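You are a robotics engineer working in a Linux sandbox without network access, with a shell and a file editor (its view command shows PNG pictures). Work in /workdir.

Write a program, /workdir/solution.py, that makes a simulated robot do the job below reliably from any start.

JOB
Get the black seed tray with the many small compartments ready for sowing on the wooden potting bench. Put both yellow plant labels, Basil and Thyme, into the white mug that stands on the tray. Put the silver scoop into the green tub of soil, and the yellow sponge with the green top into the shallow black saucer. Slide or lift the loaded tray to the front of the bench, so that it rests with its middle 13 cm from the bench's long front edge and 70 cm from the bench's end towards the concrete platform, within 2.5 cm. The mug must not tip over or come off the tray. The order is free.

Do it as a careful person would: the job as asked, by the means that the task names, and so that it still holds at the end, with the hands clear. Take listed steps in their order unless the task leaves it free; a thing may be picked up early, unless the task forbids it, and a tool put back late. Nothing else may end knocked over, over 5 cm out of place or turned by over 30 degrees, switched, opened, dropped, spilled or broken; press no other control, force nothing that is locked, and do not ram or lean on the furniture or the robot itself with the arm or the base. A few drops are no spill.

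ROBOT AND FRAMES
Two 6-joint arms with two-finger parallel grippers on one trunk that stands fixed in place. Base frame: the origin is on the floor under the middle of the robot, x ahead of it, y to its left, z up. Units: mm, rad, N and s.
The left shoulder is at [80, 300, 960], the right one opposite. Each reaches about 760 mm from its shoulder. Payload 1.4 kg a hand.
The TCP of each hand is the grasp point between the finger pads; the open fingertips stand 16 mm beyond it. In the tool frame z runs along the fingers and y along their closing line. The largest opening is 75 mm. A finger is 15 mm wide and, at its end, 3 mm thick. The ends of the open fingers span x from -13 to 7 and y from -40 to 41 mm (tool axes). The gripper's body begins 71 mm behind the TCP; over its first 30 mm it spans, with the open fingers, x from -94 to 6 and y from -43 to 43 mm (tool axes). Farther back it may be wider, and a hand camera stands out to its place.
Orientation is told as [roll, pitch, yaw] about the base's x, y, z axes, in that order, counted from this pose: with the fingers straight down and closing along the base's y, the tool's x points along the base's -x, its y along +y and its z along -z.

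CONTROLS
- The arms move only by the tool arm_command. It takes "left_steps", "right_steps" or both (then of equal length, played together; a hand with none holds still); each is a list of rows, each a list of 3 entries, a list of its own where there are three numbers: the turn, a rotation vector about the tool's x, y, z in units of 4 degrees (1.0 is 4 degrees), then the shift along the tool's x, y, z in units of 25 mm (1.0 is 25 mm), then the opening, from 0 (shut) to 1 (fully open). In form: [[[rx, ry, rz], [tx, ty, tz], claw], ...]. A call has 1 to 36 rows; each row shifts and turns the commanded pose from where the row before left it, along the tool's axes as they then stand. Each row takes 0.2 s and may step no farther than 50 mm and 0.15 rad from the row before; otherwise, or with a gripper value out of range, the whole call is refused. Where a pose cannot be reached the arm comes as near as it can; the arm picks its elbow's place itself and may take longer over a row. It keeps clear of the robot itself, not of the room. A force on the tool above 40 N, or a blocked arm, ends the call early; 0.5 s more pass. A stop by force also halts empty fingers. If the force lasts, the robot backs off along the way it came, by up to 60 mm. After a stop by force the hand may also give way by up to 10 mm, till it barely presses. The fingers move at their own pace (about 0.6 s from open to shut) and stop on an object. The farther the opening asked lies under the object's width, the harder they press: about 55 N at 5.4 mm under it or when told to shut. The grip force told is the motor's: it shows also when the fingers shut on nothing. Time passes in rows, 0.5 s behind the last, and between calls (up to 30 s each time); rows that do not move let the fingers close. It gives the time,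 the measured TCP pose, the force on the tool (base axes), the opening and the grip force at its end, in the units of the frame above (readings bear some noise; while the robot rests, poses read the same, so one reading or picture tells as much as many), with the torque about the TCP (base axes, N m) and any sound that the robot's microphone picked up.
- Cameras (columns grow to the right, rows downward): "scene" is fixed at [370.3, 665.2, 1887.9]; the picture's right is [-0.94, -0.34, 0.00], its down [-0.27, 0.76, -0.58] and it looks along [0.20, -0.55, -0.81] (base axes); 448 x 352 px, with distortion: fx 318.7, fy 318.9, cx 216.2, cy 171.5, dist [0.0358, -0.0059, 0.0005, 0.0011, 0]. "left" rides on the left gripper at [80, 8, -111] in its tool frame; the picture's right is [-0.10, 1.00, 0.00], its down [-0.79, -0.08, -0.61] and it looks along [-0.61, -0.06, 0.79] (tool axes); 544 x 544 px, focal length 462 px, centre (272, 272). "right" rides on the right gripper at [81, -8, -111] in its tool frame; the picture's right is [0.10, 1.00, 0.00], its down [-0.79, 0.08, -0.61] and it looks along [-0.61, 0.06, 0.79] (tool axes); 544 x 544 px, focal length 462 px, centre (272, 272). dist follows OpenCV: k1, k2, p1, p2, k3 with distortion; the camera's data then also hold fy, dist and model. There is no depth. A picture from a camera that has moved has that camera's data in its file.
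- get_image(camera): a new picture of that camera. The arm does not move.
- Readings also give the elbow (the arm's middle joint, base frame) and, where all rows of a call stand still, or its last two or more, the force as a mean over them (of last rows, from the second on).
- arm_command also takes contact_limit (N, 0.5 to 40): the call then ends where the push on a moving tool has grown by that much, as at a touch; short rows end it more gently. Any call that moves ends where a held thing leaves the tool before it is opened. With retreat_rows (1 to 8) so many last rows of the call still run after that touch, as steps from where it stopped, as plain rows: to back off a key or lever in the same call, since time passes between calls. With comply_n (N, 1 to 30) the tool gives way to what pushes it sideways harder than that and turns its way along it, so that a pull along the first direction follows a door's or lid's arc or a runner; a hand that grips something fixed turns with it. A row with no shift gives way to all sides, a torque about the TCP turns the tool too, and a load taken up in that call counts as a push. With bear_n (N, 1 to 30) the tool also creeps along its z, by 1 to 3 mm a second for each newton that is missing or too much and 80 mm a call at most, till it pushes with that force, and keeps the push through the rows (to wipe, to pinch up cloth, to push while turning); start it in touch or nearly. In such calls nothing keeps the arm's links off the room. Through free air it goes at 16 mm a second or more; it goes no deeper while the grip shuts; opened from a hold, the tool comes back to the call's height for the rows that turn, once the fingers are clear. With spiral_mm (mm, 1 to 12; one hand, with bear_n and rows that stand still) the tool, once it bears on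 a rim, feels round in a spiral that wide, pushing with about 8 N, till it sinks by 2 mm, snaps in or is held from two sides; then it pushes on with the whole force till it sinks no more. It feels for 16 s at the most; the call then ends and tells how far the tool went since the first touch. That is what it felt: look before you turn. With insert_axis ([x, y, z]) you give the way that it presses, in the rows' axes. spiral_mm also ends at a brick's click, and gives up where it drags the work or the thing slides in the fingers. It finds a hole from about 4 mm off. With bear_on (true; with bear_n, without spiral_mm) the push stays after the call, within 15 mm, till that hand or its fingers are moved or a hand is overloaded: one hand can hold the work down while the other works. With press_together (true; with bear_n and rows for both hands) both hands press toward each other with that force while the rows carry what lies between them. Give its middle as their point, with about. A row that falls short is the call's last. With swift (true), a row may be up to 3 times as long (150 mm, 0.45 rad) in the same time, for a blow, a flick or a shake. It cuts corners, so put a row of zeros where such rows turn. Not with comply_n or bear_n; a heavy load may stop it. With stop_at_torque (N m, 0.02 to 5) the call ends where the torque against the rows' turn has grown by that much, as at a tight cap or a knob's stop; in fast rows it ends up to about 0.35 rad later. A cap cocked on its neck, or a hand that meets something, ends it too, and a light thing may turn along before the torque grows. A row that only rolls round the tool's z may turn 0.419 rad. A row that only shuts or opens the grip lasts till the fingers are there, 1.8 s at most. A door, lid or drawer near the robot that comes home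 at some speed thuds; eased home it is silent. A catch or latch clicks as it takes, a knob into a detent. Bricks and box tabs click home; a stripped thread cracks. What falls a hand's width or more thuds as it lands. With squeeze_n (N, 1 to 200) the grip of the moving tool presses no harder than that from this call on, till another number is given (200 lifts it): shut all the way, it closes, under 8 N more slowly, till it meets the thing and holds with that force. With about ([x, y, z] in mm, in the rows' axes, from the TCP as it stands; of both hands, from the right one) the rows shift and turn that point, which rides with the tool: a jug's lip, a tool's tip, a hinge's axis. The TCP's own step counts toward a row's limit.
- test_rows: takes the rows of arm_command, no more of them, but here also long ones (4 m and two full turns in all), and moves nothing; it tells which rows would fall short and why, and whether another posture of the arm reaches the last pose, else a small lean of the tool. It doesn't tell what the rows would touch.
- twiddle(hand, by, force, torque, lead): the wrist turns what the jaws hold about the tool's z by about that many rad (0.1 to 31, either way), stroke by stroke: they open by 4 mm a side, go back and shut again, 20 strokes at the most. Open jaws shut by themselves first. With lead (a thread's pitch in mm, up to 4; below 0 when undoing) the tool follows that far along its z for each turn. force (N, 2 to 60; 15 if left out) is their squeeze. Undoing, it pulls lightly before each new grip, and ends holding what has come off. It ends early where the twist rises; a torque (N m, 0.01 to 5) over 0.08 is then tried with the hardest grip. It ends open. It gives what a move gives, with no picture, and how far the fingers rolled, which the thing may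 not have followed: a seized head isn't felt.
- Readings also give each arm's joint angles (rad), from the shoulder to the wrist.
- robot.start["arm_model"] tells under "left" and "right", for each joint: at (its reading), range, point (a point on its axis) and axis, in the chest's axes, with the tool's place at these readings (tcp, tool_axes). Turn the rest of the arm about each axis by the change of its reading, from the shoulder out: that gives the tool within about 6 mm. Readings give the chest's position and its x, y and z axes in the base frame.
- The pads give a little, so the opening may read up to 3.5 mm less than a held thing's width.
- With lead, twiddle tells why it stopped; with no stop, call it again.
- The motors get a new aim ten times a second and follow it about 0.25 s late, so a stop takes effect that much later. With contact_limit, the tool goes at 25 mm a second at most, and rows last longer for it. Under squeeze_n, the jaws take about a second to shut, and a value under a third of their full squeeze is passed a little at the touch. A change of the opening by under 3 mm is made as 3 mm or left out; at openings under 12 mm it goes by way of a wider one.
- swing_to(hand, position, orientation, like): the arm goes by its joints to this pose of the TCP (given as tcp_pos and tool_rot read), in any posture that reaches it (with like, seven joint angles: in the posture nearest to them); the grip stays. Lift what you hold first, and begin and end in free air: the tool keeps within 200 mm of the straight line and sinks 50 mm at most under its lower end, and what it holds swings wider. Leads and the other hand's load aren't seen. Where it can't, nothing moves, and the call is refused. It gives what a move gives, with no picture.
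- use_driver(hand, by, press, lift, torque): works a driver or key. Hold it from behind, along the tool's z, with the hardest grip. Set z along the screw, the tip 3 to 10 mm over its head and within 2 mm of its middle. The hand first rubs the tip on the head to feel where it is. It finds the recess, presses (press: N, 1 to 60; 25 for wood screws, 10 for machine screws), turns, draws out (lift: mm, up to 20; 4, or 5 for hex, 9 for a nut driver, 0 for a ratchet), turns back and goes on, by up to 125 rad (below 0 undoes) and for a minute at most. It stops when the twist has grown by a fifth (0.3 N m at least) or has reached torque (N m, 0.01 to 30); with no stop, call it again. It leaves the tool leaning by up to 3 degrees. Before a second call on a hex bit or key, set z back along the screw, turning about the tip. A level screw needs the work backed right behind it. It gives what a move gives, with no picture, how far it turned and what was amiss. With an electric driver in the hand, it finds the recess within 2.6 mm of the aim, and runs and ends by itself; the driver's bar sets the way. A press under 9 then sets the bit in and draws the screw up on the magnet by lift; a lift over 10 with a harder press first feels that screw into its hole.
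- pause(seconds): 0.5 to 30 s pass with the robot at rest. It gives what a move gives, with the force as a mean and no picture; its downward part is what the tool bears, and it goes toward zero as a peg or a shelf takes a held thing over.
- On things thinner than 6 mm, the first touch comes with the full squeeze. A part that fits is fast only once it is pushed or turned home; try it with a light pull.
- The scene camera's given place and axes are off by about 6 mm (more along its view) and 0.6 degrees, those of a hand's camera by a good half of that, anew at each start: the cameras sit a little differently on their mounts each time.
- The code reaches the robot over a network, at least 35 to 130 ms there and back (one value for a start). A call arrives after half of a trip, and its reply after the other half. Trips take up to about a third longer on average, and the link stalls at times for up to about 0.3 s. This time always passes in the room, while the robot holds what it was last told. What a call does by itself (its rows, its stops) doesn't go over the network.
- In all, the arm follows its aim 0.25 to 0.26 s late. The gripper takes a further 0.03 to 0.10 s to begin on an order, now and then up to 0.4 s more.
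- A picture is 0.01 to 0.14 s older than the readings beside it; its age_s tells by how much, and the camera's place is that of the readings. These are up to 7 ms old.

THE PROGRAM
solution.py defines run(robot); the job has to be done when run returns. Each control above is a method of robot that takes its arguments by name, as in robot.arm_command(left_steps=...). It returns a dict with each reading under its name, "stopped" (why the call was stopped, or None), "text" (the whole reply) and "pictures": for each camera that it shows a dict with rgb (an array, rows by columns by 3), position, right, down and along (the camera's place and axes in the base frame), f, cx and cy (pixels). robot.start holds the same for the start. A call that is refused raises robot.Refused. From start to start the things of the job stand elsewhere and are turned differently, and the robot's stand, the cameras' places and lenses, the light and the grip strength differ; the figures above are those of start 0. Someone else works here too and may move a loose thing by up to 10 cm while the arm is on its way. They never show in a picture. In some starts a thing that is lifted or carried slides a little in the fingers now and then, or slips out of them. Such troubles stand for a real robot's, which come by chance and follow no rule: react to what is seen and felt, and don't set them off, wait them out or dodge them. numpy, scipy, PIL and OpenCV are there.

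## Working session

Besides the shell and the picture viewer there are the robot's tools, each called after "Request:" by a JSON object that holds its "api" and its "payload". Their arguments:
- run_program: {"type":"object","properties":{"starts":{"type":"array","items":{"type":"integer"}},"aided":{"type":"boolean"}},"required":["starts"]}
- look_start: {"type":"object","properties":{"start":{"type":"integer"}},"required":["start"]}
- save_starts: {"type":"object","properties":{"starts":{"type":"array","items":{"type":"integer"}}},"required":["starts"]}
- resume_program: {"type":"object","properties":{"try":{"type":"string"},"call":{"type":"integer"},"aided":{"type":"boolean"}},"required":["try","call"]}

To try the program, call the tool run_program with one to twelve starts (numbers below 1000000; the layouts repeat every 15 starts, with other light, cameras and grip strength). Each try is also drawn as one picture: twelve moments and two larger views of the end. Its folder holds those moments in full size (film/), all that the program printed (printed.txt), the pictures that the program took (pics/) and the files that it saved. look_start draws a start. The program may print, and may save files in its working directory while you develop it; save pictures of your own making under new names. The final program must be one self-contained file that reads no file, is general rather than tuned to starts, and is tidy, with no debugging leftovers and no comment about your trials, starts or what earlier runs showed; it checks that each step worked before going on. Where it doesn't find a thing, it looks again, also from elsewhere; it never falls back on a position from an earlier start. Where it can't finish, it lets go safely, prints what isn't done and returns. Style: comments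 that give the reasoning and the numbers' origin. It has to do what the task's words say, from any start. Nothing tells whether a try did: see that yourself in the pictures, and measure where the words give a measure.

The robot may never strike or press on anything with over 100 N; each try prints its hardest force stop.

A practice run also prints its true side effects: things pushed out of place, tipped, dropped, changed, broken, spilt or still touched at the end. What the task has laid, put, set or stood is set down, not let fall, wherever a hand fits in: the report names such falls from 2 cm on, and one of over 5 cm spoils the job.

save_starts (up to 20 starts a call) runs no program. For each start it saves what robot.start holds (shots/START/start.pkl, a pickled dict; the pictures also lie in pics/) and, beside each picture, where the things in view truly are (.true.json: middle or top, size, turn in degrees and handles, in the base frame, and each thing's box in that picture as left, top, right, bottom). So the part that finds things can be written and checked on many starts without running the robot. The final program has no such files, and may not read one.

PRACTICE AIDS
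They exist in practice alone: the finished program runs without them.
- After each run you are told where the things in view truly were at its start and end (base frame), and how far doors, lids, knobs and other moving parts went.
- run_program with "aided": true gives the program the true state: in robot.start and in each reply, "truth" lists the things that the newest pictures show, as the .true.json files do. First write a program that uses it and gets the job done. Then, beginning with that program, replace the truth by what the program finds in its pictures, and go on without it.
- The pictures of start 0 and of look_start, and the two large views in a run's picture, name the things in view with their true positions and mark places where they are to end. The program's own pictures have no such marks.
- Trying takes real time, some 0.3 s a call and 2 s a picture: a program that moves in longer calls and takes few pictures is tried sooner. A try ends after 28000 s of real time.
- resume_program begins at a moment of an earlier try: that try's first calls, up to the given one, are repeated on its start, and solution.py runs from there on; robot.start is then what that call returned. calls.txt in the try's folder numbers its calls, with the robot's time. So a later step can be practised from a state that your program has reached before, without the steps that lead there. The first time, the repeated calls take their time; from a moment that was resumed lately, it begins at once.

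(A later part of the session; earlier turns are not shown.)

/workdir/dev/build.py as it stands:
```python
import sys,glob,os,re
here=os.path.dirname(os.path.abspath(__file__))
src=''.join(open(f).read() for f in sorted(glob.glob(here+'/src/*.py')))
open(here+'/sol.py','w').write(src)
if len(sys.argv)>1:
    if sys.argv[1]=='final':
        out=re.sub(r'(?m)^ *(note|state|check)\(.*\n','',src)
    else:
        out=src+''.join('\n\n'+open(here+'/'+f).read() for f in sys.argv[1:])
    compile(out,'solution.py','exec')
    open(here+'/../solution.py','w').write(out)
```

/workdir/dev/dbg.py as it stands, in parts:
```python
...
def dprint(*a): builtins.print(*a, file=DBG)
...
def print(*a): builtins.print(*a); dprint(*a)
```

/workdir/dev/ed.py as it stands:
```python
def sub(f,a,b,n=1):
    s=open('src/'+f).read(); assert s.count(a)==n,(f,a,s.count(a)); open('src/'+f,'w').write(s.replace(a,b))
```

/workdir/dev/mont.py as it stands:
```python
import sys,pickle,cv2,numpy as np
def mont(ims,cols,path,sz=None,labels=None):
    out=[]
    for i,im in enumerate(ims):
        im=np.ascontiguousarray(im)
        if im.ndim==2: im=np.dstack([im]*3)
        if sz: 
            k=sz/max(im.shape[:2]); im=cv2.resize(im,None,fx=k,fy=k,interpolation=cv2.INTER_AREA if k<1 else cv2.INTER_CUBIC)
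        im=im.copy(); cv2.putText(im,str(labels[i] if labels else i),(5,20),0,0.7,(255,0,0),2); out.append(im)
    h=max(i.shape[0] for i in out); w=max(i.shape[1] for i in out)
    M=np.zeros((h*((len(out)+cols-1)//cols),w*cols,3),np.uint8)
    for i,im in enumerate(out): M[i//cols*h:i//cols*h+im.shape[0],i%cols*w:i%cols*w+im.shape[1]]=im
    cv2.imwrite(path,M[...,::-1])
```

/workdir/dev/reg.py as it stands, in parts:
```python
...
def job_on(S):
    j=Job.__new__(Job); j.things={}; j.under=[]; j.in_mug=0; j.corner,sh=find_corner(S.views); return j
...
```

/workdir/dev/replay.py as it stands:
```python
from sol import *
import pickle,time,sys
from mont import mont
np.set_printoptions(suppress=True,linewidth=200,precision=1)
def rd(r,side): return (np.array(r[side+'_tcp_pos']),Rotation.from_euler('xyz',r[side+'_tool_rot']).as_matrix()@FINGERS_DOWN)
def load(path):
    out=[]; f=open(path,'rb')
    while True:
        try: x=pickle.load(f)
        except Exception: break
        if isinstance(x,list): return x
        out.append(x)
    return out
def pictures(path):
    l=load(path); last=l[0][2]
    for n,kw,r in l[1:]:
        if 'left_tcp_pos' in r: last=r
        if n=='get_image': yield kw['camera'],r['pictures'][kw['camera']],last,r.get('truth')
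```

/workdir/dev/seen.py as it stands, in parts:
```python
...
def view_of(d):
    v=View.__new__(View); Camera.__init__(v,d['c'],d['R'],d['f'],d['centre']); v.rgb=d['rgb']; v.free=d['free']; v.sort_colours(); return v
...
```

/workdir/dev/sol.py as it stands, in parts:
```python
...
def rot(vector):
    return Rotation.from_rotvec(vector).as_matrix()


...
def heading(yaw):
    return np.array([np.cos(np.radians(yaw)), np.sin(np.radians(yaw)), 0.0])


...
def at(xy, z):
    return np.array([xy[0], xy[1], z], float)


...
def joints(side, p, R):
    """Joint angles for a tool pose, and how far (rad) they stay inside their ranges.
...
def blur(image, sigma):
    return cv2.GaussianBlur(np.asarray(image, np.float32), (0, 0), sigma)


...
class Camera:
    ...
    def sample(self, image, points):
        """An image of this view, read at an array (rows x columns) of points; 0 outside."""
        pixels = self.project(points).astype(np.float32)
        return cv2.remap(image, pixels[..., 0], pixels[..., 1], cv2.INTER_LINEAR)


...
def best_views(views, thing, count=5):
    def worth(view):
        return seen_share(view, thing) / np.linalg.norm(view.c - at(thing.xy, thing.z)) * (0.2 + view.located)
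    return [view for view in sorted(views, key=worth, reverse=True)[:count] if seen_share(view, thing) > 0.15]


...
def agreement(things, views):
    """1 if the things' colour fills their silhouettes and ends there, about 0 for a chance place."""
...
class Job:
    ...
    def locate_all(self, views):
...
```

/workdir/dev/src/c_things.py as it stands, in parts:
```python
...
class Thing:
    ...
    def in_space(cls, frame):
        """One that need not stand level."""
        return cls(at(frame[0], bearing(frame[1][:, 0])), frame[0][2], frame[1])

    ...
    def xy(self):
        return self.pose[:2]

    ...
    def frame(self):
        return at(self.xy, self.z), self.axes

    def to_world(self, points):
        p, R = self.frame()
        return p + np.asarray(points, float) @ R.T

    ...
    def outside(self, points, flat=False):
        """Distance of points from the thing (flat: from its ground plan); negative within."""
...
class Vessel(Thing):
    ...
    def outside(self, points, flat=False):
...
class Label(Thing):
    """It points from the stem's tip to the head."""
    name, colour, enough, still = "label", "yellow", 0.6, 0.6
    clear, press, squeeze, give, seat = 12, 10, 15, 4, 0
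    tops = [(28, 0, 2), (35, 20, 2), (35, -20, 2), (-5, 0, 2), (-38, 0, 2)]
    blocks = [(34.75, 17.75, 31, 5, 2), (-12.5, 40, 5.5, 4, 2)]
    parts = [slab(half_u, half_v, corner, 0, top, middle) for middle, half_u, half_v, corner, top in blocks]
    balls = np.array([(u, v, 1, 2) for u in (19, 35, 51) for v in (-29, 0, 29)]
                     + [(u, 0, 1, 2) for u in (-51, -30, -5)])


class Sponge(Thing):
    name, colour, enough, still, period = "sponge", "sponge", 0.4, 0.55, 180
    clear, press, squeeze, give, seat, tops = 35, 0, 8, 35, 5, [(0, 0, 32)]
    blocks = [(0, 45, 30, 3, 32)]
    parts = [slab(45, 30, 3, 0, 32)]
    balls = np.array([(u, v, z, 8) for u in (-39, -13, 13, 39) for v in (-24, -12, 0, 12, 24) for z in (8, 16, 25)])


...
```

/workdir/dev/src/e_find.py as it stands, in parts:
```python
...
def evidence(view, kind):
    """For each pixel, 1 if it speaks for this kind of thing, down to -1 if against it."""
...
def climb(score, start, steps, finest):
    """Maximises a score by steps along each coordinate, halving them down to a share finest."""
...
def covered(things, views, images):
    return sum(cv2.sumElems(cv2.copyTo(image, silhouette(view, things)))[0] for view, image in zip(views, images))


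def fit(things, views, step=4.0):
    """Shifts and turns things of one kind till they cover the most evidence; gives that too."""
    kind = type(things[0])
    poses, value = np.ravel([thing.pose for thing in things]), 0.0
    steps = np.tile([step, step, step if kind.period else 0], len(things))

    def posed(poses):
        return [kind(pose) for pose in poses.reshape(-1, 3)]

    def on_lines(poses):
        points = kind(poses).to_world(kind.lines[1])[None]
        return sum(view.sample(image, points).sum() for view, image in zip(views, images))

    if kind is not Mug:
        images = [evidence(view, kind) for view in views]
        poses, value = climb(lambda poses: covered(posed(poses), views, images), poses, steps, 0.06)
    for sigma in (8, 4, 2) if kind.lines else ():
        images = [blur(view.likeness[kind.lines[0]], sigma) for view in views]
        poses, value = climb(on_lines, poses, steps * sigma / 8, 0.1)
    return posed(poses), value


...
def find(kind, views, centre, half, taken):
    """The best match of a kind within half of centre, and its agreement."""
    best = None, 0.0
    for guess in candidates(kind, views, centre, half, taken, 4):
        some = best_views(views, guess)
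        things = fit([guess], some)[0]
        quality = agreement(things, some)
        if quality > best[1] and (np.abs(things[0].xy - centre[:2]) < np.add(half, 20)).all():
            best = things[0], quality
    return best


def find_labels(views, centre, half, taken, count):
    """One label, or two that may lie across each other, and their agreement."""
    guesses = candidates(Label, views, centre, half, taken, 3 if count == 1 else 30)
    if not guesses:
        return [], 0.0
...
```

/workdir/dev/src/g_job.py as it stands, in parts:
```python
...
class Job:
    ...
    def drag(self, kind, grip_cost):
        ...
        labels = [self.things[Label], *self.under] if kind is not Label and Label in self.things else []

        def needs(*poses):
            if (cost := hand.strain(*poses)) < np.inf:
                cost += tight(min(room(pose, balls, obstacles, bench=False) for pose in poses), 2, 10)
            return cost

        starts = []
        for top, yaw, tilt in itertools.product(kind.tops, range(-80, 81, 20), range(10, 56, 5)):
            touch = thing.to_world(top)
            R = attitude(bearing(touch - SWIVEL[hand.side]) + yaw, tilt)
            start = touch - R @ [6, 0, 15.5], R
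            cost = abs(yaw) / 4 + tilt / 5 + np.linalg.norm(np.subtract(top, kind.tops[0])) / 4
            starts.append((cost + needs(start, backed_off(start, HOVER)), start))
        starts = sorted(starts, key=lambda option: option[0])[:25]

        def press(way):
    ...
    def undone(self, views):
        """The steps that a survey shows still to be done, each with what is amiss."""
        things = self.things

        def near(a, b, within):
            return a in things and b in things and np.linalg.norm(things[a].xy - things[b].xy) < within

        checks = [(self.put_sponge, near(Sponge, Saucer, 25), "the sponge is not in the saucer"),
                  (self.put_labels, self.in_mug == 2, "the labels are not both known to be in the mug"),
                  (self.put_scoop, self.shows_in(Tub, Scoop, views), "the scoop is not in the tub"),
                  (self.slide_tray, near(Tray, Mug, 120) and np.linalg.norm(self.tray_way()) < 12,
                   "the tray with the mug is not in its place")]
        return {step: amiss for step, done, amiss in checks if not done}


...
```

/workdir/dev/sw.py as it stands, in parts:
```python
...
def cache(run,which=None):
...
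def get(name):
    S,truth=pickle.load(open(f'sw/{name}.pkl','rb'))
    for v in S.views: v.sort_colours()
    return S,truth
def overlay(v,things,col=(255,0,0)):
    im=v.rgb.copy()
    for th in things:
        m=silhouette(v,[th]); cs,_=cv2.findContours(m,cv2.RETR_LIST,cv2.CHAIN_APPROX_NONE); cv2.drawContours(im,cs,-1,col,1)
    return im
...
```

```bash
cd /workdir/dev; cp -r src src_v3; cat ed.py; cat seen.py; python3 - <<'E'
from ed import sub
sub('c_things.py','''    def to_world(self, points):
        p, R = self.frame()''','''    def moved(self, shift, turned=(0, 0, 0)):
        """The thing after a shift, and a turn (a rotation vector in degrees) on the spot."""
        p, R = self.frame()
        return self.in_space((p + shift, rot(np.radians(turned)) @ R))

    def to_world(self, points):
        p, R = self.frame()''')
sub('e_find.py','''def fit(things, views, step=4.0):
    """Shifts and turns things of one kind till they cover the most evidence; gives that too."""
    kind = type(things[0])
    poses, value = np.ravel([thing.pose for thing in things]), 0.0
    steps = np.tile([step, step, step if kind.period else 0], len(things))

    def posed(poses):
        return [kind(pose) for pose in poses.reshape(-1, 3)]

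    def on_lines(poses):
        points = kind(poses).to_world(kind.lines[1])[None]
        return sum(view.sample(image, points).sum() for view, image in zip(views, images))

    if kind is not Mug:
        images = [evidence(view, kind) for view in views]
        poses, value = climb(lambda poses: covered(posed(poses), views, images), poses, steps, 0.06)
    for sigma in (8, 4, 2) if kind.lines else ():
        images = [blur(view.likeness[kind.lines[0]], sigma) for view in views]
        poses, value = climb(on_lines, poses, steps * sigma / 8, 0.1)
    return posed(poses), value
''','''def fit(things, views, step=4.0, leaning=False):
    """Shifts and turns things of one kind till they cover the most evidence; gives that too.
    Leaning ones may also rise and tip."""
    kind = type(things[0])
    steps = step * np.tile([1, 1, leaning, leaning, leaning, kind.period > 0], len(things))
    by, value = 0 * steps, 0.0

    def moved(by):
        return [thing.moved(*each) for thing, each in zip(things, by.reshape(-1, 2, 3))]

    def on_lines(by):
        points = moved(by)[0].to_world(kind.lines[1])[None]
        return sum(view.sample(image, points).sum() for view, image in zip(views, images))

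    if kind is not Mug:
        images = [evidence(view, kind) for view in views]
        by, value = climb(lambda by: covered(moved(by), views, images), by, steps, 0.06)
    for sigma in (8, 4, 2) if kind.lines else ():
        images = [blur(view.likeness[kind.lines[0]], sigma) for view in views]
        by, value = climb(on_lines, by, steps * sigma / 8, 0.1)
    return moved(by), value
''')
E
python3 build.py; (python3 sw.py 019_start46 > /dev/null 2>&1 &) ; python3 - <<'E'
import sys; sys.path.insert(0,'/workdir/dev')
import os; os.chdir('/workdir/dev')
from sw import *
for r in('019_start45','019_start47','019_start53'): cache(r,[1])
E
ls sw | grep 019
```

```text
def sub(f,a,b,n=1):
    s=open('src/'+f).read(); assert s.count(a)==n,(f,a,s.count(a)); open('src/'+f,'w').write(s.replace(a,b))
from sw import *
def view_of(d):
    v=View.__new__(View); Camera.__init__(v,d['c'],d['R'],d['f'],d['centre']); v.rgb=d['rgb']; v.free=d['free']; v.sort_colours(); return v
if __name__=='__main__':
    D=pickle.load(open('scoops.pkl','rb'))
    mont([overlay(view_of(d),[Scoop(d['pose'])])[:400] for d in D[:8]],4,'a.png',420)
019_start45_1.pkl
019_start46_0.pkl
019_start46_1.pkl
019_start46_2.pkl
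019_start47_1.pkl
019_start53_1.pkl
```

```bash
cd /workdir/dev; cat > t27.py <<'E'
from reg import *
from seen import view_of
from replay import load as _l
import replay
ims=[]
for name in ('019_start46_1','019_start45_1','019_start47_1','019_start53_1'):
    S,T=get(name); j=job_on(S); j.locate_all(S.views); sp=j.things[Sponge]; vs=best_views(S.views,sp)
    t=time.time(); new=fit([sp],vs,leaning=True)[0][0]
    off=j.things[Saucer].xy-T['black pot saucer'][0]['centre'][:2]
    print(name,sp.pose,round(agreement([sp],vs),2),'->',new.to_world([0,0,16])-at(off,0),new.axes[:,2].round(2),round(agreement([new],vs),2),'truth',T['sponge'][0]['centre'],'%.1fs'%(time.time()-t))
    D=[]; f=open(f'../runs/{name[:-2]}/seen.pkl','rb')
    while True:
        try: D.append(pickle.load(f))
        except Exception: break
    D=[d for d in D if d['kind']=='Sponge'][2:4]
    for d in D:
        v=view_of(d); a=fit([new],[v],2.0)[0]; print('    hover',round(agreement([new],[v]),2),round(agreement(a,[v]),2),(a[0].pose-new.pose).round())
    ims+=[overlay(vs[0],[new]),overlay(view_of(D[0]),[new])]
mont(ims,4,'a.png',400)
E
sleep 45; python3 t27.py
```

```text
019_start46_1 [ 721.6 -318.4   12.8] 0.69 -> [ 710.5 -321.1  906.6] [-0.   0.4  0.9] 0.92 truth [711.0, -320.0, 907.0] 0.1s
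    hover 0.86 0.87 [-1.  0.  0.]
    hover 0.85 0.86 [-2.  0. -1.]
019_start45_1 [ 666.8 -368.9    3.2] 0.52 -> [ 662.8 -363.6  909.4] [-0.1 -0.2  1. ] 0.71 truth [663.0, -364.0, 912.0] 0.1s
    hover 0.53 0.65 [3. 2. 7.]
    hover 0.56 0.66 [-2.  2.  4.]
019_start47_1 [ 659.6 -315.1  161. ] 0.54 -> [ 647.9 -317.9  909.7] [-0.1 -0.1  1. ] 0.73 truth [647.0, -318.0, 911.0] 0.1s
    hover 0.57 0.58 [1. 2. 6.]
    hover 0.56 0.55 [-1. -1.  1.]
019_start53_1 [ 650.5 -310.1    1. ] 0.51 -> [ 636.  -314.8  910.5] [-0.1 -0.1  1. ] 0.69 truth [636.0, -314.0, 912.0] 0.1s
    hover 0.53 0.62 [-8.  3.  4.]
    hover 0.5 0.63 [-8.  3.  3.]
```

View /workdir/dev/a.png

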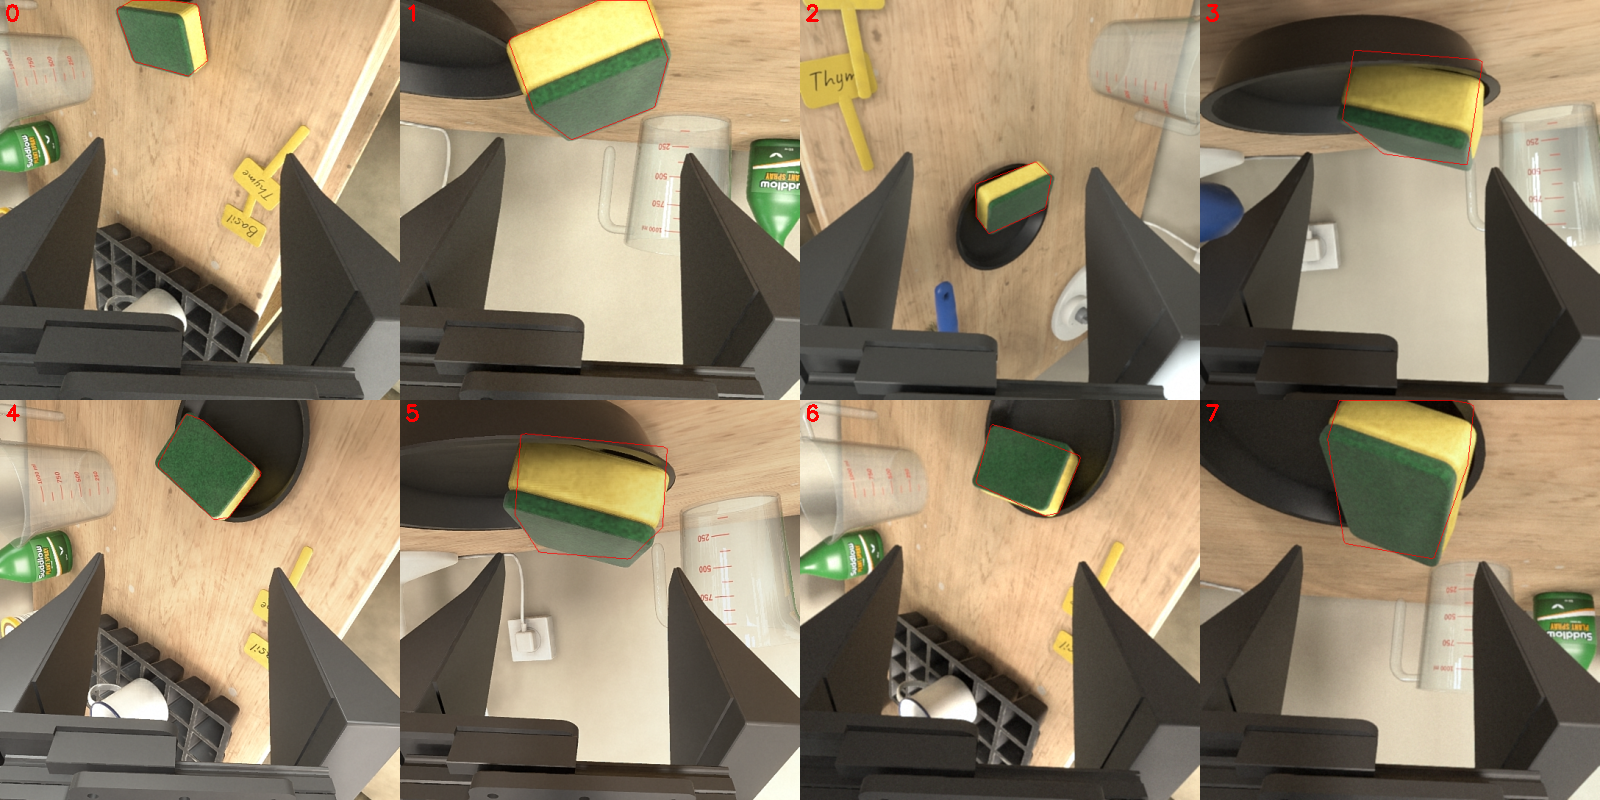

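```bash
cd /workdir/dev; python3 - <<'E'
from ed import sub
sub('e_find.py','''            best = things[0], quality
    return best
''','''            best = things[0], quality
    if kind is Sponge and best[0]:       # one that has slipped may lean on the saucer's rim
        some = best_views(views, best[0])
        things = fit(best[:1], some, leaning=True)[0]
        if (quality := agreement(things, some)) > best[1] + 0.1:
            best = things[0], quality
    return best
''')
sub('c_things.py','''"label", "yellow", 0.6, 0.6''','''"label", "yellow", 0.75, 0.6''')
sub('c_things.py','''    tops = [(28, 0, 2), (35, 20, 2), (35, -20, 2), (-5, 0, 2), (-38, 0, 2)]
''','''    tops = [(28, 0, 2), (35, 20, 2), (35, -20, 2), (-5, 0, 2), (-38, 0, 2)]
    drag_tilt = 40       # tilted further, the fingers touch it beside their pads and slide over it
''')
sub('c_things.py','''    clear, press, squeeze, give, seat, tops = 35, 0, 8, 35, 5, [(0, 0, 32)]
''','''    clear, press, squeeze, give, seat = 35, 0, 8, 35, 5
    tops, drag_tilt = [(0, 0, 32)], 55
''')
sub('g_job.py','range(-80, 81, 20), range(10, 56, 5))','range(-80, 81, 20), range(kind.drag_tilt, 9, -5))')
sub('g_job.py','near(Sponge, Saucer, 25)','near(Sponge, Saucer, 45)')
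E
cat > moved.py <<'E'
# practice only: believe the vessels, the tray and the things to be elsewhere, as if they had been moved
import random
RNG = random.Random()
LEFT = {Saucer: 1, Mug: 1, Tub: 1, Tray: 1}
_put, _slide, _init = Job.put, Job.slide_tray, Job.__init__
def _init2(self, robot):
    _init(self, robot); RNG.seed(int(np.asarray(robot.start['pictures']['scene']['rgb']).sum()))
def mislead(job, kinds, keep):
    for _ in range(200):
        way = RNG.uniform(25, 100) * heading(RNG.uniform(0, 360)); new = job.things[kinds[0]].moved(way)
        if all(new.outside(at(job.things[k].xy, 0), flat=True) > 70 for k in keep if k in job.things) and 540 < new.xy[0] < 715:
            for k in kinds: job.things[k] = job.things[k].moved(way)
            return dprint('MISLED', kinds[0].name, way)
def _put2(self, kind, vessel, *a):
    if LEFT[vessel] and vessel in self.things:
        LEFT[vessel] -= 1; mislead(self, [Tray, Mug] if vessel is Mug else [vessel], [kind] + [Brush] * (vessel is Saucer))
    return _put(self, kind, vessel, *a)
def _slide2(self):
    if LEFT[Tray]: LEFT[Tray] -= 1; mislead(self, [Tray, Mug], [])
    return _slide(self)
_slide2.__name__ = 'slide_tray'
Job.put, Job.slide_tray, Job.__init__ = _put2, _slide2, _init2
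E
python3 build.py dbg.py moved.py
```

```text
(no output)
```

Request:
{"api": "run_program", "payload": {"starts": [57,58,59,60,61,62], "aided": true}}

```text
start 57: the program ran to its end; ended at 976 s after 446 calls; force stops 0; side effects: none; picture: runs/021_start57/film.png
truly, at the start (base frame, mm): plant label middle [510.0, -170.0, 883.0], turned 0.0 degrees; enamel mug middle [645.0, 35.0, 970.0], turned 0.0 degrees; plant label middle [552.0, -164.0, 881.0], turned 145.0 degrees; soil scoop middle [495.0, 390.0, 901.0], turned 90.0 degrees; green soil tub middle [658.0, 458.0, 926.0], turned 79.0 degrees; sponge middle [676.0, -192.0, 896.0]; black pot saucer middle [630.0, -350.0, 892.0], turned 0.0 degrees; seed tray middle [650.0, 80.0, 905.0], turned 6.0 degrees; potting bench top top [760.0, -130.0, 880.0], turned -90.0 degrees; left potting bench drawer middle [680.0, 193.0, 741.0], slid to 0.0 (shut 0.0, open 385.0); right potting bench drawer middle [680.0, -452.0, 741.0], slid to -0.0 (shut 0.0, open 385.0)
truly, at the end (base frame, mm): plant label middle [567.0, -124.0, 976.0], turned -140.0 degrees; enamel mug middle [584.0, -126.0, 970.0], turned 3.0 degrees; plant label middle [562.0, -134.0, 983.0], turned -73.0 degrees; soil scoop middle [655.0, 493.0, 953.0], turned 74.0 degrees; green soil tub middle [651.0, 456.0, 926.0], turned 80.0 degrees; sponge middle [637.0, -351.0, 900.0]; black pot saucer middle [630.0, -350.0, 892.0], turned 0.0 degrees; seed tray middle [581.0, -87.0, 905.0], turned 8.0 degrees; potting bench top top [760.0, -130.0, 880.0], turned -90.0 degrees; hand brush middle [540.0, -550.0, 919.0], turned -88.0 degrees
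truly, parts that move: left potting bench drawer slides from 0 (shut) to 385 (open) mm: 0 at the start, 0 to 0 on the way, 0 at the end; right potting bench drawer slides from 0 (shut) to 385 (open) mm: -0 at the start, -0 to -0 on the way, -0 at the end; desk fan speed dial turns from 0 (shut) to 120 (open) degrees: 0 at the start, 0 to 0 on the way, 0 at the end; desk fan vanes turns from 0 (shut) to 180 (open) degrees: 0 at the start, 0 to 0 on the way, 0 at the end; small spray bottle trigger turns from 0 (shut) to 20 (open) degrees: -0 at the start, -0 to -0 on the way, -0 at the end
Looking again, as the saucer is not where it was.
The job is done.

start 58: the program ran to its end; ended at 857 s after 384 calls; force stops 0; side effects: none; picture: runs/021_start58/film.png
truly, at the start (base frame, mm): plant label middle [510.0, -120.0, 883.0], turned 0.0 degrees; enamel mug middle [576.0, 90.0, 970.0], turned 0.0 degrees; plant label middle [494.0, -144.0, 881.0], turned -110.0 degrees; soil scoop middle [491.0, 409.0, 901.0], turned -88.0 degrees; green soil tub middle [664.0, 456.0, 926.0], turned -75.0 degrees; sponge middle [641.0, -93.0, 896.0]; black pot saucer middle [630.0, -300.0, 892.0], turned 0.0 degrees; seed tray middle [581.0, 135.0, 905.0], turned 6.0 degrees; potting bench top top [760.0, -80.0, 880.0], turned -90.0 degrees; hand brush middle [540.0, -500.0, 919.0], turned -88.0 degrees; left potting bench drawer middle [680.0, 243.0, 741.0], slid to 0.0 (shut 0.0, open 385.0); right potting bench drawer middle [680.0, -402.0, 741.0], slid to -0.0 (shut 0.0, open 385.0)
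truly, at the end (base frame, mm): plant label middle [562.0, -71.0, 976.0], turned -114.0 degrees; enamel mug middle [580.0, -73.0, 970.0], turned 0.0 degrees; plant label middle [560.0, -79.0, 981.0], turned -76.0 degrees; soil scoop middle [676.0, 424.0, 952.0], turned -76.0 degrees; green soil tub middle [664.0, 456.0, 926.0], turned -75.0 degrees; sponge middle [633.0, -300.0, 900.0]; black pot saucer middle [630.0, -300.0, 892.0], turned 0.0 degrees; seed tray middle [587.0, -25.0, 905.0], turned 5.0 degrees; potting bench top top [760.0, -80.0, 880.0], turned -90.0 degrees; hand brush middle [540.0, -500.0, 919.0], turned -88.0 degrees
truly, parts that move: left potting bench drawer slides from 0 (shut) to 385 (open) mm: 0 at the start, 0 to 0 on the way, 0 at the end; right potting bench drawer slides from 0 (shut) to 385 (open) mm: -0 at the start, -0 to -0 on the way, -0 at the end; desk fan speed dial turns from 0 (shut) to 120 (open) degrees: 0 at the start, 0 to 0 on the way, 0 at the end; desk fan vanes turns from 0 (shut) to 180 (open) degrees: 0 at the start, 0 to 0 on the way, 0 at the end; small spray bottle trigger turns from 0 (shut) to 20 (open) degrees: -0 at the start, -0 to -0 on the way, -0 at the end
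Looking again, as the left arm was stopped: out of reach.
The job is done.

start 59: the program ran to its end; ended at 500 s after 234 calls; force stops 0; side effects: none; picture: runs/021_start59/film.png
truly, at the start (base frame, mm): plant label middle [510.0, -220.0, 882.0], turned -1.0 degrees; enamel mug middle [582.0, -12.0, 970.0], turned 0.0 degrees; plant label middle [531.0, -256.0, 881.0], turned 151.0 degrees; soil scoop middle [499.0, 340.0, 901.0], turned 90.0 degrees; green soil tub middle [663.0, 351.0, 926.0], turned 167.0 degrees; sponge middle [665.0, -195.0, 896.0]; black pot saucer middle [669.0, -416.0, 892.0], turned 176.0 degrees; seed tray middle [587.0, 33.0, 905.0], turned 6.0 degrees; potting bench top top [760.0, -180.0, 880.0], turned -90.0 degrees; left potting bench drawer middle [680.0, 143.0, 741.0], slid to 0.0 (shut 0.0, open 385.0); hand brush middle [540.0, -600.0, 919.0], turned -88.0 degrees; right potting bench drawer middle [680.0, -502.0, 741.0], slid to -0.0 (shut 0.0, open 385.0)
truly, at the end (base frame, mm): plant label middle [565.0, -85.0, 976.0], turned -108.0 degrees; enamel mug middle [583.0, -87.0, 970.0], turned -1.0 degrees; plant label middle [565.0, -94.0, 982.0], turned -64.0 degrees; soil scoop middle [668.0, 385.0, 953.0], turned 71.0 degrees; green soil tub middle [660.0, 350.0, 926.0], turned 168.0 degrees; sponge middle [701.0, -432.0, 911.0]; black pot saucer middle [675.0, -418.0, 892.0], turned 176.0 degrees; seed tray middle [589.0, -42.0, 905.0], turned 5.0 degrees; potting bench top top [760.0, -180.0, 880.0], turned -90.0 degrees; bird seed tub middle [930.0, 70.0, 934.0], turned -90.0 degrees; lid middle [930.0, 70.0, 986.0], turned -90.0 degrees; small spray bottle trigger middle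 [935.0, -70.0, 1060.0], turned to -0.0 degrees (shut 0.0, open 20.0); black plant pot middle [910.0, 250.0, 947.0], turned 20.0 degrees; small spray bottle middle [940.0, -100.0, 992.0], turned -80.0 degrees; measuring jug middle [870.0, -280.0, 952.0], turned -60.0 degrees
truly, parts that move: left potting bench drawer slides from 0 (shut) to 385 (open) mm: 0 at the start, 0 to 0 on the way, 0 at the end; right potting bench drawer slides from 0 (shut) to 385 (open) mm: -0 at the start, -0 to -0 on the way, -0 at the end; small spray bottle trigger turns from 0 (shut) to 20 (open) degrees: -0 at the start, -0 to -0 on the way, -0 at the end; desk fan speed dial turns from 0 (shut) to 120 (open) degrees: 0 at the start, 0 to 0 on the way, 0 at the end; desk fan vanes turns from 0 (shut) to 180 (open) degrees: 0 at the start, 0 to 0 on the way, 0 at the end
Looking again, as the left arm was stopped: out of reach.
Looking again, as the left arm was stopped: out of reach.
Looking again, as the left arm was stopped: out of reach.
Looking again, as the left arm was stopped: out of reach.
Looking again, as the left arm was stopped: out of reach.
Looking again, as the left arm was stopped: out of reach.
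Looking again, as the left arm was stopped: out of reach.
Looking again, as the left arm was stopped: out of reach.
Looking again, as the left arm was stopped: out of reach.
Looking again, as the left arm was stopped: out of reach.
Looking again, as the left arm was stopped: out of reach.
Looking again, as the left arm was stopped: out of reach.
The hands are not clear, as the left arm was stopped: out of reach.
Not done: the sponge is not in the saucer; the labels are not both known to be in the mug; the scoop is not in the tub; the tray with the mug is not in its place.

start 60: the program ran to its end; ended at 528 s after 245 calls; force stops 0; side effects: none; picture: runs/021_start60/film.png
truly, at the start (base frame, mm): plant label middle [510.0, -170.0, 883.0], turned 0.0 degrees; enamel mug middle [601.0, 26.0, 970.0], turned 0.0 degrees; plant label middle [495.0, -239.0, 881.0], turned 7.0 degrees; soil scoop middle [495.0, 390.0, 901.0], turned 90.0 degrees; green soil tub middle [683.0, 428.0, 926.0], turned -93.0 degrees; sponge middle [623.0, -177.0, 896.0]; black pot saucer middle [658.0, -400.0, 892.0], turned -89.0 degrees; seed tray middle [606.0, 71.0, 905.0], turned 6.0 degrees; potting bench top top [760.0, -130.0, 880.0], turned -90.0 degrees; hand brush middle [540.0, -550.0, 919.0], turned -88.0 degrees; left potting bench drawer middle [680.0, 193.0, 741.0], slid to 0.0 (shut 0.0, open 385.0); right potting bench drawer middle [680.0, -452.0, 741.0], slid to -0.0 (shut 0.0, open 385.0)
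truly, at the end (base frame, mm): plant label middle [578.0, -67.0, 977.0], turned -107.0 degrees; enamel mug middle [594.0, -67.0, 970.0], turned 6.0 degrees; plant label middle [575.0, -69.0, 977.0], turned -104.0 degrees; soil scoop middle [673.0, 460.0, 952.0], turned 105.0 degrees; green soil tub middle [683.0, 428.0, 926.0], turned -93.0 degrees; sponge middle [661.0, -398.0, 900.0]; black pot saucer middle [658.0, -400.0, 892.0], turned -89.0 degrees; seed tray middle [593.0, -36.0, 905.0], turned 7.0 degrees; bird seed tub middle [930.0, 120.0, 934.0], turned -90.0 degrees; lid middle [930.0, 120.0, 986.0], turned -90.0 degrees; small spray bottle middle [940.0, -50.0, 992.0], turned -80.0 degrees; small spray bottle trigger middle [935.0, -20.0, 1060.0], turned to -0.0 degrees (shut 0.0, open 20.0); black plant pot middle [910.0, 300.0, 947.0], turned 20.0 degrees; measuring jug middle [870.0, -230.0, 952.0], turned -60.0 degrees
truly, parts that move: left potting bench drawer slides from 0 (shut) to 385 (open) mm: 0 at the start, 0 to 0 on the way, 0 at the end; right potting bench drawer slides from 0 (shut) to 385 (open) mm: -0 at the start, -0 to -0 on the way, -0 at the end; desk fan speed dial turns from 0 (shut) to 120 (open) degrees: 0 at the start, 0 to 0 on the way, 0 at the end; desk fan vanes turns from 0 (shut) to 180 (open) degrees: 0 at the start, 0 to 0 on the way, 0 at the end; small spray bottle trigger turns from 0 (shut) to 20 (open) degrees: -0 at the start, -0 to -0 on the way, -0 at the end
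Looking again, as the left arm was stopped: out of reach.
Looking again, as the left arm was stopped: out of reach.
Looking again, as the left arm was stopped: out of reach.
Looking again, as the left arm was stopped: out of reach.
Looking again, as the left arm was stopped: out of reach.
Looking again, as the left arm was stopped: out of reach.
Looking again, as the left arm was stopped: out of reach.
Looking again, as the left arm was stopped: out of reach.
Looking again, as the left arm was stopped: out of reach.
Looking again, as the left arm was stopped: out of reach.
Looking again, as the left arm was stopped: out of reach.
Looking again, as the left arm was stopped: out of reach.
The hands are not clear, as the left arm was stopped: out of reach.
Not done: the sponge is not in the saucer; the labels are not both known to be in the mug; the scoop is not in the tub; the tray with the mug is not in its place.

start 61: the program ran to its end; ended at 224 s after 108 calls; force stops 0; side effects: sponge is still touched; picture: runs/021_start61/film.png
truly, at the start (base frame, mm): plant label middle [560.0, -170.0, 881.0], turned 0.0 degrees; enamel mug middle [627.0, 48.0, 970.0], turned 0.0 degrees; plant label middle [546.0, -234.0, 882.0], turned -19.0 degrees; soil scoop middle [529.0, 387.0, 901.0], turned 89.0 degrees; green soil tub middle [700.0, 410.0, 926.0], turned 0.0 degrees; sponge middle [666.0, -98.0, 896.0]; black pot saucer middle [713.0, -425.0, 892.0], turned -82.0 degrees; seed tray middle [632.0, 93.0, 905.0], turned 6.0 degrees; potting bench top top [810.0, -130.0, 880.0], turned -90.0 degrees; hand brush middle [590.0, -550.0, 919.0], turned -88.0 degrees; left potting bench drawer middle [730.0, 193.0, 741.0], slid to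 0.0 (shut 0.0, open 385.0); right potting bench drawer middle [730.0, -452.0, 741.0], slid to -0.0 (shut 0.0, open 385.0)
truly, at the end (base frame, mm): plant label middle [560.0, -170.0, 881.0], turned 0.0 degrees; enamel mug middle [627.0, 48.0, 970.0], turned 0.0 degrees; plant label middle [546.0, -234.0, 882.0], turned -19.0 degrees; soil scoop middle [529.0, 387.0, 901.0], turned 89.0 degrees; green soil tub middle [700.0, 410.0, 926.0], turned 0.0 degrees; sponge middle [709.0, -235.0, 996.0]; black pot saucer middle [713.0, -425.0, 892.0], turned -82.0 degrees; seed tray middle [632.0, 93.0, 905.0], turned 6.0 degrees; potting bench top top [810.0, -130.0, 880.0], turned -90.0 degrees; measuring jug middle [920.0, -230.0, 952.0], turned -60.0 degrees; small spray bottle middle [990.0, -50.0, 992.0], turned -80.0 degrees; small spray bottle trigger middle [985.0, -20.0, 1060.0], turned to -0.0 degrees (shut 0.0, open 20.0); hand brush middle [590.0, -550.0, 919.0], turned -88.0 degrees; lid middle [980.0, 120.0, 986.0], turned -90.0 degrees
truly, parts that move: left potting bench drawer slides from 0 (shut) to 385 (open) mm: 0 at the start, 0 to 0 on the way, 0 at the end; right potting bench drawer slides from 0 (shut) to 385 (open) mm: -0 at the start, -0 to -0 on the way, -0 at the end; small spray bottle trigger turns from 0 (shut) to 20 (open) degrees: -0 at the start, -0 to -0 on the way, -0 at the end; desk fan speed dial turns from 0 (shut) to 120 (open) degrees: 0 at the start, 0 to 0 on the way, 0 at the end; desk fan vanes turns from 0 (shut) to 180 (open) degrees: 0 at the start, 0 to 0 on the way, 0 at the end
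Looking again, as the saucer is out of reach.
Looking again, as the right arm was stopped: out of reach.
Looking again, as the right arm was stopped: out of reach.
Looking again, as the right arm was stopped: out of reach.
Looking again, as the right arm was stopped: out of reach.
Looking again, as the right arm was stopped: stopped in row 2 (right hand): the arm was blocked (hand on the other arm); the commanded pose is now the measured one.
Looking again, as the right arm was stopped: out of reach.
Looking again, as the right arm was stopped: out of reach.
Looking again, as the right arm was stopped: out of reach.
Looking again, as the right arm was stopped: out of reach.
Looking again, as the right arm was stopped: out of reach.
Looking again, as the right arm was stopped: out of reach.
The hands are not clear, as the right arm was stopped: out of reach.
Not done: the sponge is not in the saucer; the labels are not both known to be in the mug; the scoop is not in the tub; the tray with the mug is not in its place.

start 62: the program ran to its end; ended at 838 s after 373 calls; force stops 0; side effects: none; picture: runs/021_start62/film.png
truly, at the start (base frame, mm): plant label middle [509.0, -170.0, 883.0], turned -2.0 degrees; enamel mug middle [645.0, 35.0, 970.0], turned 0.0 degrees; plant label middle [520.0, -230.0, 881.0], turned 0.0 degrees; soil scoop middle [487.0, 408.0, 901.0], turned 93.0 degrees; green soil tub middle [680.0, 420.0, 926.0], turned -177.0 degrees; sponge middle [672.0, -164.0, 896.0]; black pot saucer middle [630.0, -350.0, 892.0], turned 0.0 degrees; seed tray middle [650.0, 80.0, 905.0], turned 6.0 degrees; potting bench top top [760.0, -130.0, 880.0], turned -90.0 degrees; hand brush middle [540.0, -550.0, 919.0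], turned -88.0 degrees; right potting bench drawer middle [680.0, -452.0, 741.0], slid to -0.0 (shut 0.0, open 385.0); left potting bench drawer middle [680.0, 193.0, 741.0], slid to 0.0 (shut 0.0, open 385.0)
truly, at the end (base frame, mm): plant label middle [570.0, -123.0, 977.0], turned -121.0 degrees; enamel mug middle [585.0, -127.0, 970.0], turned 3.0 degrees; plant label middle [565.0, -126.0, 977.0], turned -113.0 degrees; soil scoop middle [674.0, 454.0, 952.0], turned 104.0 degrees; green soil tub middle [680.0, 420.0, 926.0], turned -177.0 degrees; sponge middle [635.0, -350.0, 900.0]; black pot saucer middle [630.0, -350.0, 892.0], turned 0.0 degrees; seed tray middle [588.0, -82.0, 905.0], turned 9.0 degrees; potting bench top top [760.0, -130.0, 880.0], turned -90.0 degrees; hand brush middle [540.0, -550.0, 919.0], turned -88.0 degrees
truly, parts that move: right potting bench drawer slides from 0 (shut) to 385 (open) mm: -0 at the start, -0 to -0 on the way, -0 at the end; left potting bench drawer slides from 0 (shut) to 385 (open) mm: 0 at the start, 0 to 0 on the way, 0 at the end; desk fan vanes turns from 0 (shut) to 180 (open) degrees: 0 at the start, 0 to 0 on the way, 0 at the end; desk fan speed dial turns from 0 (shut) to 120 (open) degrees: 0 at the start, 0 to 0 on the way, 0 at the end; small spray bottle trigger turns from 0 (shut) to 20 (open) degrees: -0 at the start, -0 to -0 on the way, -0 at the end
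Looking again, as the mug is not where it was.
The job is done.
```

```bash
cd /workdir/dev; cat > t28.py <<'E'
from replay import *
import sys
np.set_printoptions(suppress=True,precision=2,linewidth=200)
L=load(f'../runs/{sys.argv[1]}/log.pkl'); n=0
for i,(nm,kw,r) in enumerate(L):
    ks=[k for k in r if 'reach' in k]
    if ks or r.get('stopped'):
        s='left' if 'left_steps' in kw else 'right'
        j=i-1
        while s+'_tcp_pos' not in L[j][2]: j-=1
        print(i,r['time_s'],len(kw[s+'_steps']),{k:r[k] for k in ks},r['stopped'],'\n   from',L[j][2][s+'_tcp_pos'],np.array(L[j][2][s+'_joint angles']),'\n   to  ',r[s+'_tcp_pos'],np.array(r[s+'_joint angles']),joints(s,*rd(r,s)))
        if n==0: print(r['text'][-420:])
        n+=1
        if n>=int(sys.argv[2]): break
E
for s in 58 59 60 61; do echo == $s; python3 t28.py 021_start$s 3; done; grep -E "MISLED|confirm sau|^saucer|Looking" ../runs/021_start59/debug.txt | head -8
```

```text
== 58
257 580.2 26 {'left hand out of reach, approached as far as the arm can': 'row 13 (row 13: the arm would meet the other arm; short by 4.0 mm and 0.0 rad)'} None 
   from [535.9, 236.4, 931.7] [0.15 0.52 0.   1.4  0.72 1.68 0.2 ] 
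   to   [537.7, 154.3, 933.7] [0.33 0.61 0.   1.25 0.8  1.75 0.36] (array([-0.33,  0.61,  1.25,  0.8 , -0.18, -0.36]), 0.6967657487032672)
_tool_rot: [0.777, 0.133, -1.056]
right_contact_force: [-1.7, -1.9, -1.8]
right_wrist_torque: [0.0, -0.04, 0.03]
right_opening: 74.6
right_grip_force: 0.1
right_joint angles: [0.679, 0.581, 0.0, 0.986, 0.789, 1.592, 1.78]
right_elbow: [187.9, -197.1, 1181.0]
left joints allow a turn about the tool's z of: [0.0, -1.745]
chest position: [-0.1, -0.1, 960.2]
chest axes: [[1.0, 0.0, 0.0], [0.0, 1.0, 0.0], [0.0, 0.0, 1.0]]
== 59
220 487.0 26 {'left hand out of reach, approached as far as the arm can': 'row 13 (row 13: the arm would meet the other arm; short by 7.0 mm and 0.0 rad)'} None 
   from [543.4, 125.7, 940.4] [0.41 0.47 0.   1.53 0.43 1.88 0.49] 
   to   [541.0, 49.2, 941.0] [0.56 0.61 0.   1.3  0.56 1.97 0.62] (array([-0.55,  0.61,  1.3 ,  0.56, -0.39, -0.62]), 0.7715054041691265)
t_tool_rot: [0.654, 0.07, -1.238]
right_contact_force: [-2.3, -2.2, -2.4]
right_wrist_torque: [0.01, -0.07, 0.03]
right_opening: 75.0
right_grip_force: 0.0
right_joint angles: [0.464, 0.621, 0.0, 0.759, 1.105, 1.595, 1.717]
right_elbow: [215.0, -221.9, 1174.8]
left joints allow a turn about the tool's z of: [0.0, -1.396]
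chest position: [0.1, 0.0, 959.9]
chest axes: [[1.0, 0.0, 0.0], [0.0, 1.0, 0.0], [0.0, 0.0, 1.0]]
223 490.8 13 {'left hand out of reach, approached as far as the arm can': 'row 2 (row 2: the arm would meet the other arm; short by 12.0 mm and 0.0 rad)'} None 
   from [541.0, 49.1, 941.1] [0.56 0.61 0.   1.3  0.56 1.97 0.62] 
   to   [537.5, 49.5, 943.9] [0.56 0.61 0.   1.28 0.6  1.97 0.62] (array([-0.56,  0.62,  1.28,  0.6 , -0.4 , -0.62]), 0.7364562396903339)
224 491.6 13 {'left hand out of reach, approached as far as the arm can': 'row 1 (row 1: the arm would meet the other arm; short by 12.0 mm and 0.0 rad)'} None 
   from [537.5, 49.5, 943.9] [0.56 0.61 0.   1.28 0.6  1.97 0.62] 
   to   [537.4, 49.2, 943.7] [0.56 0.62 0.   1.28 0.6  1.97 0.62] (array([-0.56,  0.61,  1.28,  0.6 , -0.4 , -0.62]), 0.7378061236288227)
== 60
232 516.4 24 {'left hand out of reach, approached as far as the arm can': 'row 17 (row 17: the arm would meet the other arm; short by 3.0 mm and 0.0 rad)'} None 
   from [613.1, 171.9, 930.7] [0.29 0.67 0.   1.29 0.42 1.87 0.31] 
   to   [595.9, 64.0, 932.5] [0.5  0.8  0.   1.06 0.58 2.01 0.5 ] (array([-0.5 ,  0.8 ,  1.05,  0.58, -0.44, -0.5 ]), 0.4685309552841858)
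_tool_rot: [0.759, 0.054, -1.218]
right_contact_force: [3.2, 2.8, 1.8]
right_wrist_torque: [-0.02, -0.05, 0.02]
right_opening: 75.0
right_grip_force: 0.0
right_joint angles: [0.466, 0.435, 0.0, 1.225, 0.723, 1.609, 1.691]
right_elbow: [176.8, -241.1, 1199.8]
left joints allow a turn about the tool's z of: [0.0, -1.571]
chest position: [-0.0, -0.1, 959.8]
chest axes: [[1.0, 0.0, 0.0], [0.0, 1.0, 0.0], [0.0, 0.0, 1.0]]
234 519.0 13 {'left hand out of reach, approached as far as the arm can': 'row 1 (row 1: the arm would meet the other arm; short by 6.0 mm and 0.0 rad)'} None 
   from [595.8, 63.6, 932.5] [0.5  0.8  0.   1.05 0.58 2.01 0.5 ] 
   to   [593.0, 63.8, 934.0] [0.51 0.8  0.   1.04 0.61 2.01 0.49] (array([-0.51,  0.8 ,  1.04,  0.61, -0.44, -0.49]), 0.45491871067989764)
235 519.8 13 {'left hand out of reach, approached as far as the arm can': 'row 1 (row 1: the arm would meet the other arm; short by 11.0 mm and 0.0 rad)'} None 
   from [593.0, 63.8, 934.0] [0.51 0.8  0.   1.04 0.61 2.01 0.49] 
   to   [593.0, 63.8, 934.0] [0.51 0.8  0.   1.04 0.61 2.01 0.49] (array([-0.51,  0.79,  1.04,  0.61, -0.44, -0.49]), 0.45847984644408685)
== 61
81 194.2 28 {'right hand out of reach, approached as far as the arm can': 'row 18 (row 18: the arm would meet the other arm; short by 13.0 mm and 0.035 rad)'} None 
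   from [672.1, -433.0, 992.8] [-0.13  1.02  0.    0.45  0.84  1.89  0.02] 
   to   [700.8, -243.7, 966.5] [ 0.13  0.96  0.    0.69  0.61  1.68 -0.18] (array([ 0.13,  0.97,  0.68,  0.61,  0.11, -0.19]), 0.1425247999412384)
_force: 5.7
right_joint angles: [0.127, 0.963, 0.0, 0.686, 0.609, 1.677, -0.185]
right_elbow: [295.0, -270.0, 1111.0]
right hand out of reach, approached as far as the arm can: row 18 (row 18: the arm would meet the other arm; short by 13.0 mm and 0.035 rad)
right joints allow a turn about the tool's z of: [1.222, 0.0]
chest position: [-0.1, -0.1, 960.1]
chest axes: [[1.0, 0.0, 0.0], [0.0, 1.0, 0.0], [0.0, 0.0, 1.0]]
84 198.5 14 {'right hand out of reach, approached as far as the arm can': 'row 4 (row 4: the arm would meet the other arm; short by 4.0 mm and 0.017 rad)'} None 
   from [700.1, -245.8, 988.8] [ 0.13  1.03  0.    0.46  0.78  1.68 -0.2 ] 
   to   [706.8, -231.1, 981.2] [ 0.14  0.99  0.    0.59  0.64  1.66 -0.25] (array([ 0.15,  1.  ,  0.59,  0.65,  0.09, -0.25]), 0.08903299747248244)
87 202.2 14 {'right hand out of reach, approached as far as the arm can': 'row 3 (row 3: the arm would meet the other arm; short by 5.0 mm and 0.017 rad)'} None 
   from [706.4, -231.4, 1005.3] [ 0.14  1.05  0.    0.39  0.77  1.66 -0.25] 
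   to   [708.2, -223.2, 1003.7] [ 0.15  1.06  0.    0.38  0.77  1.64 -0.27] (array([ 0.15,  1.04,  0.41,  0.75,  0.07, -0.27]), 0.01308347649549374)
saucer [ 657.7 -409.     0. ] 0.97
MISLED saucer [ 27.7 -16.6   0. ]
confirm saucer [-38.   16.5   0. ] 0.87 0.94 True
MISLED tray [ 89.3 -16.3   0. ]
MISLED tub [20.9 39.8  0. ]
MISLED tray [84.5 12.6  0. ]
Looking again, as the left arm was stopped: out of reach.
Looking again, as the left arm was stopped: out of reach.
```

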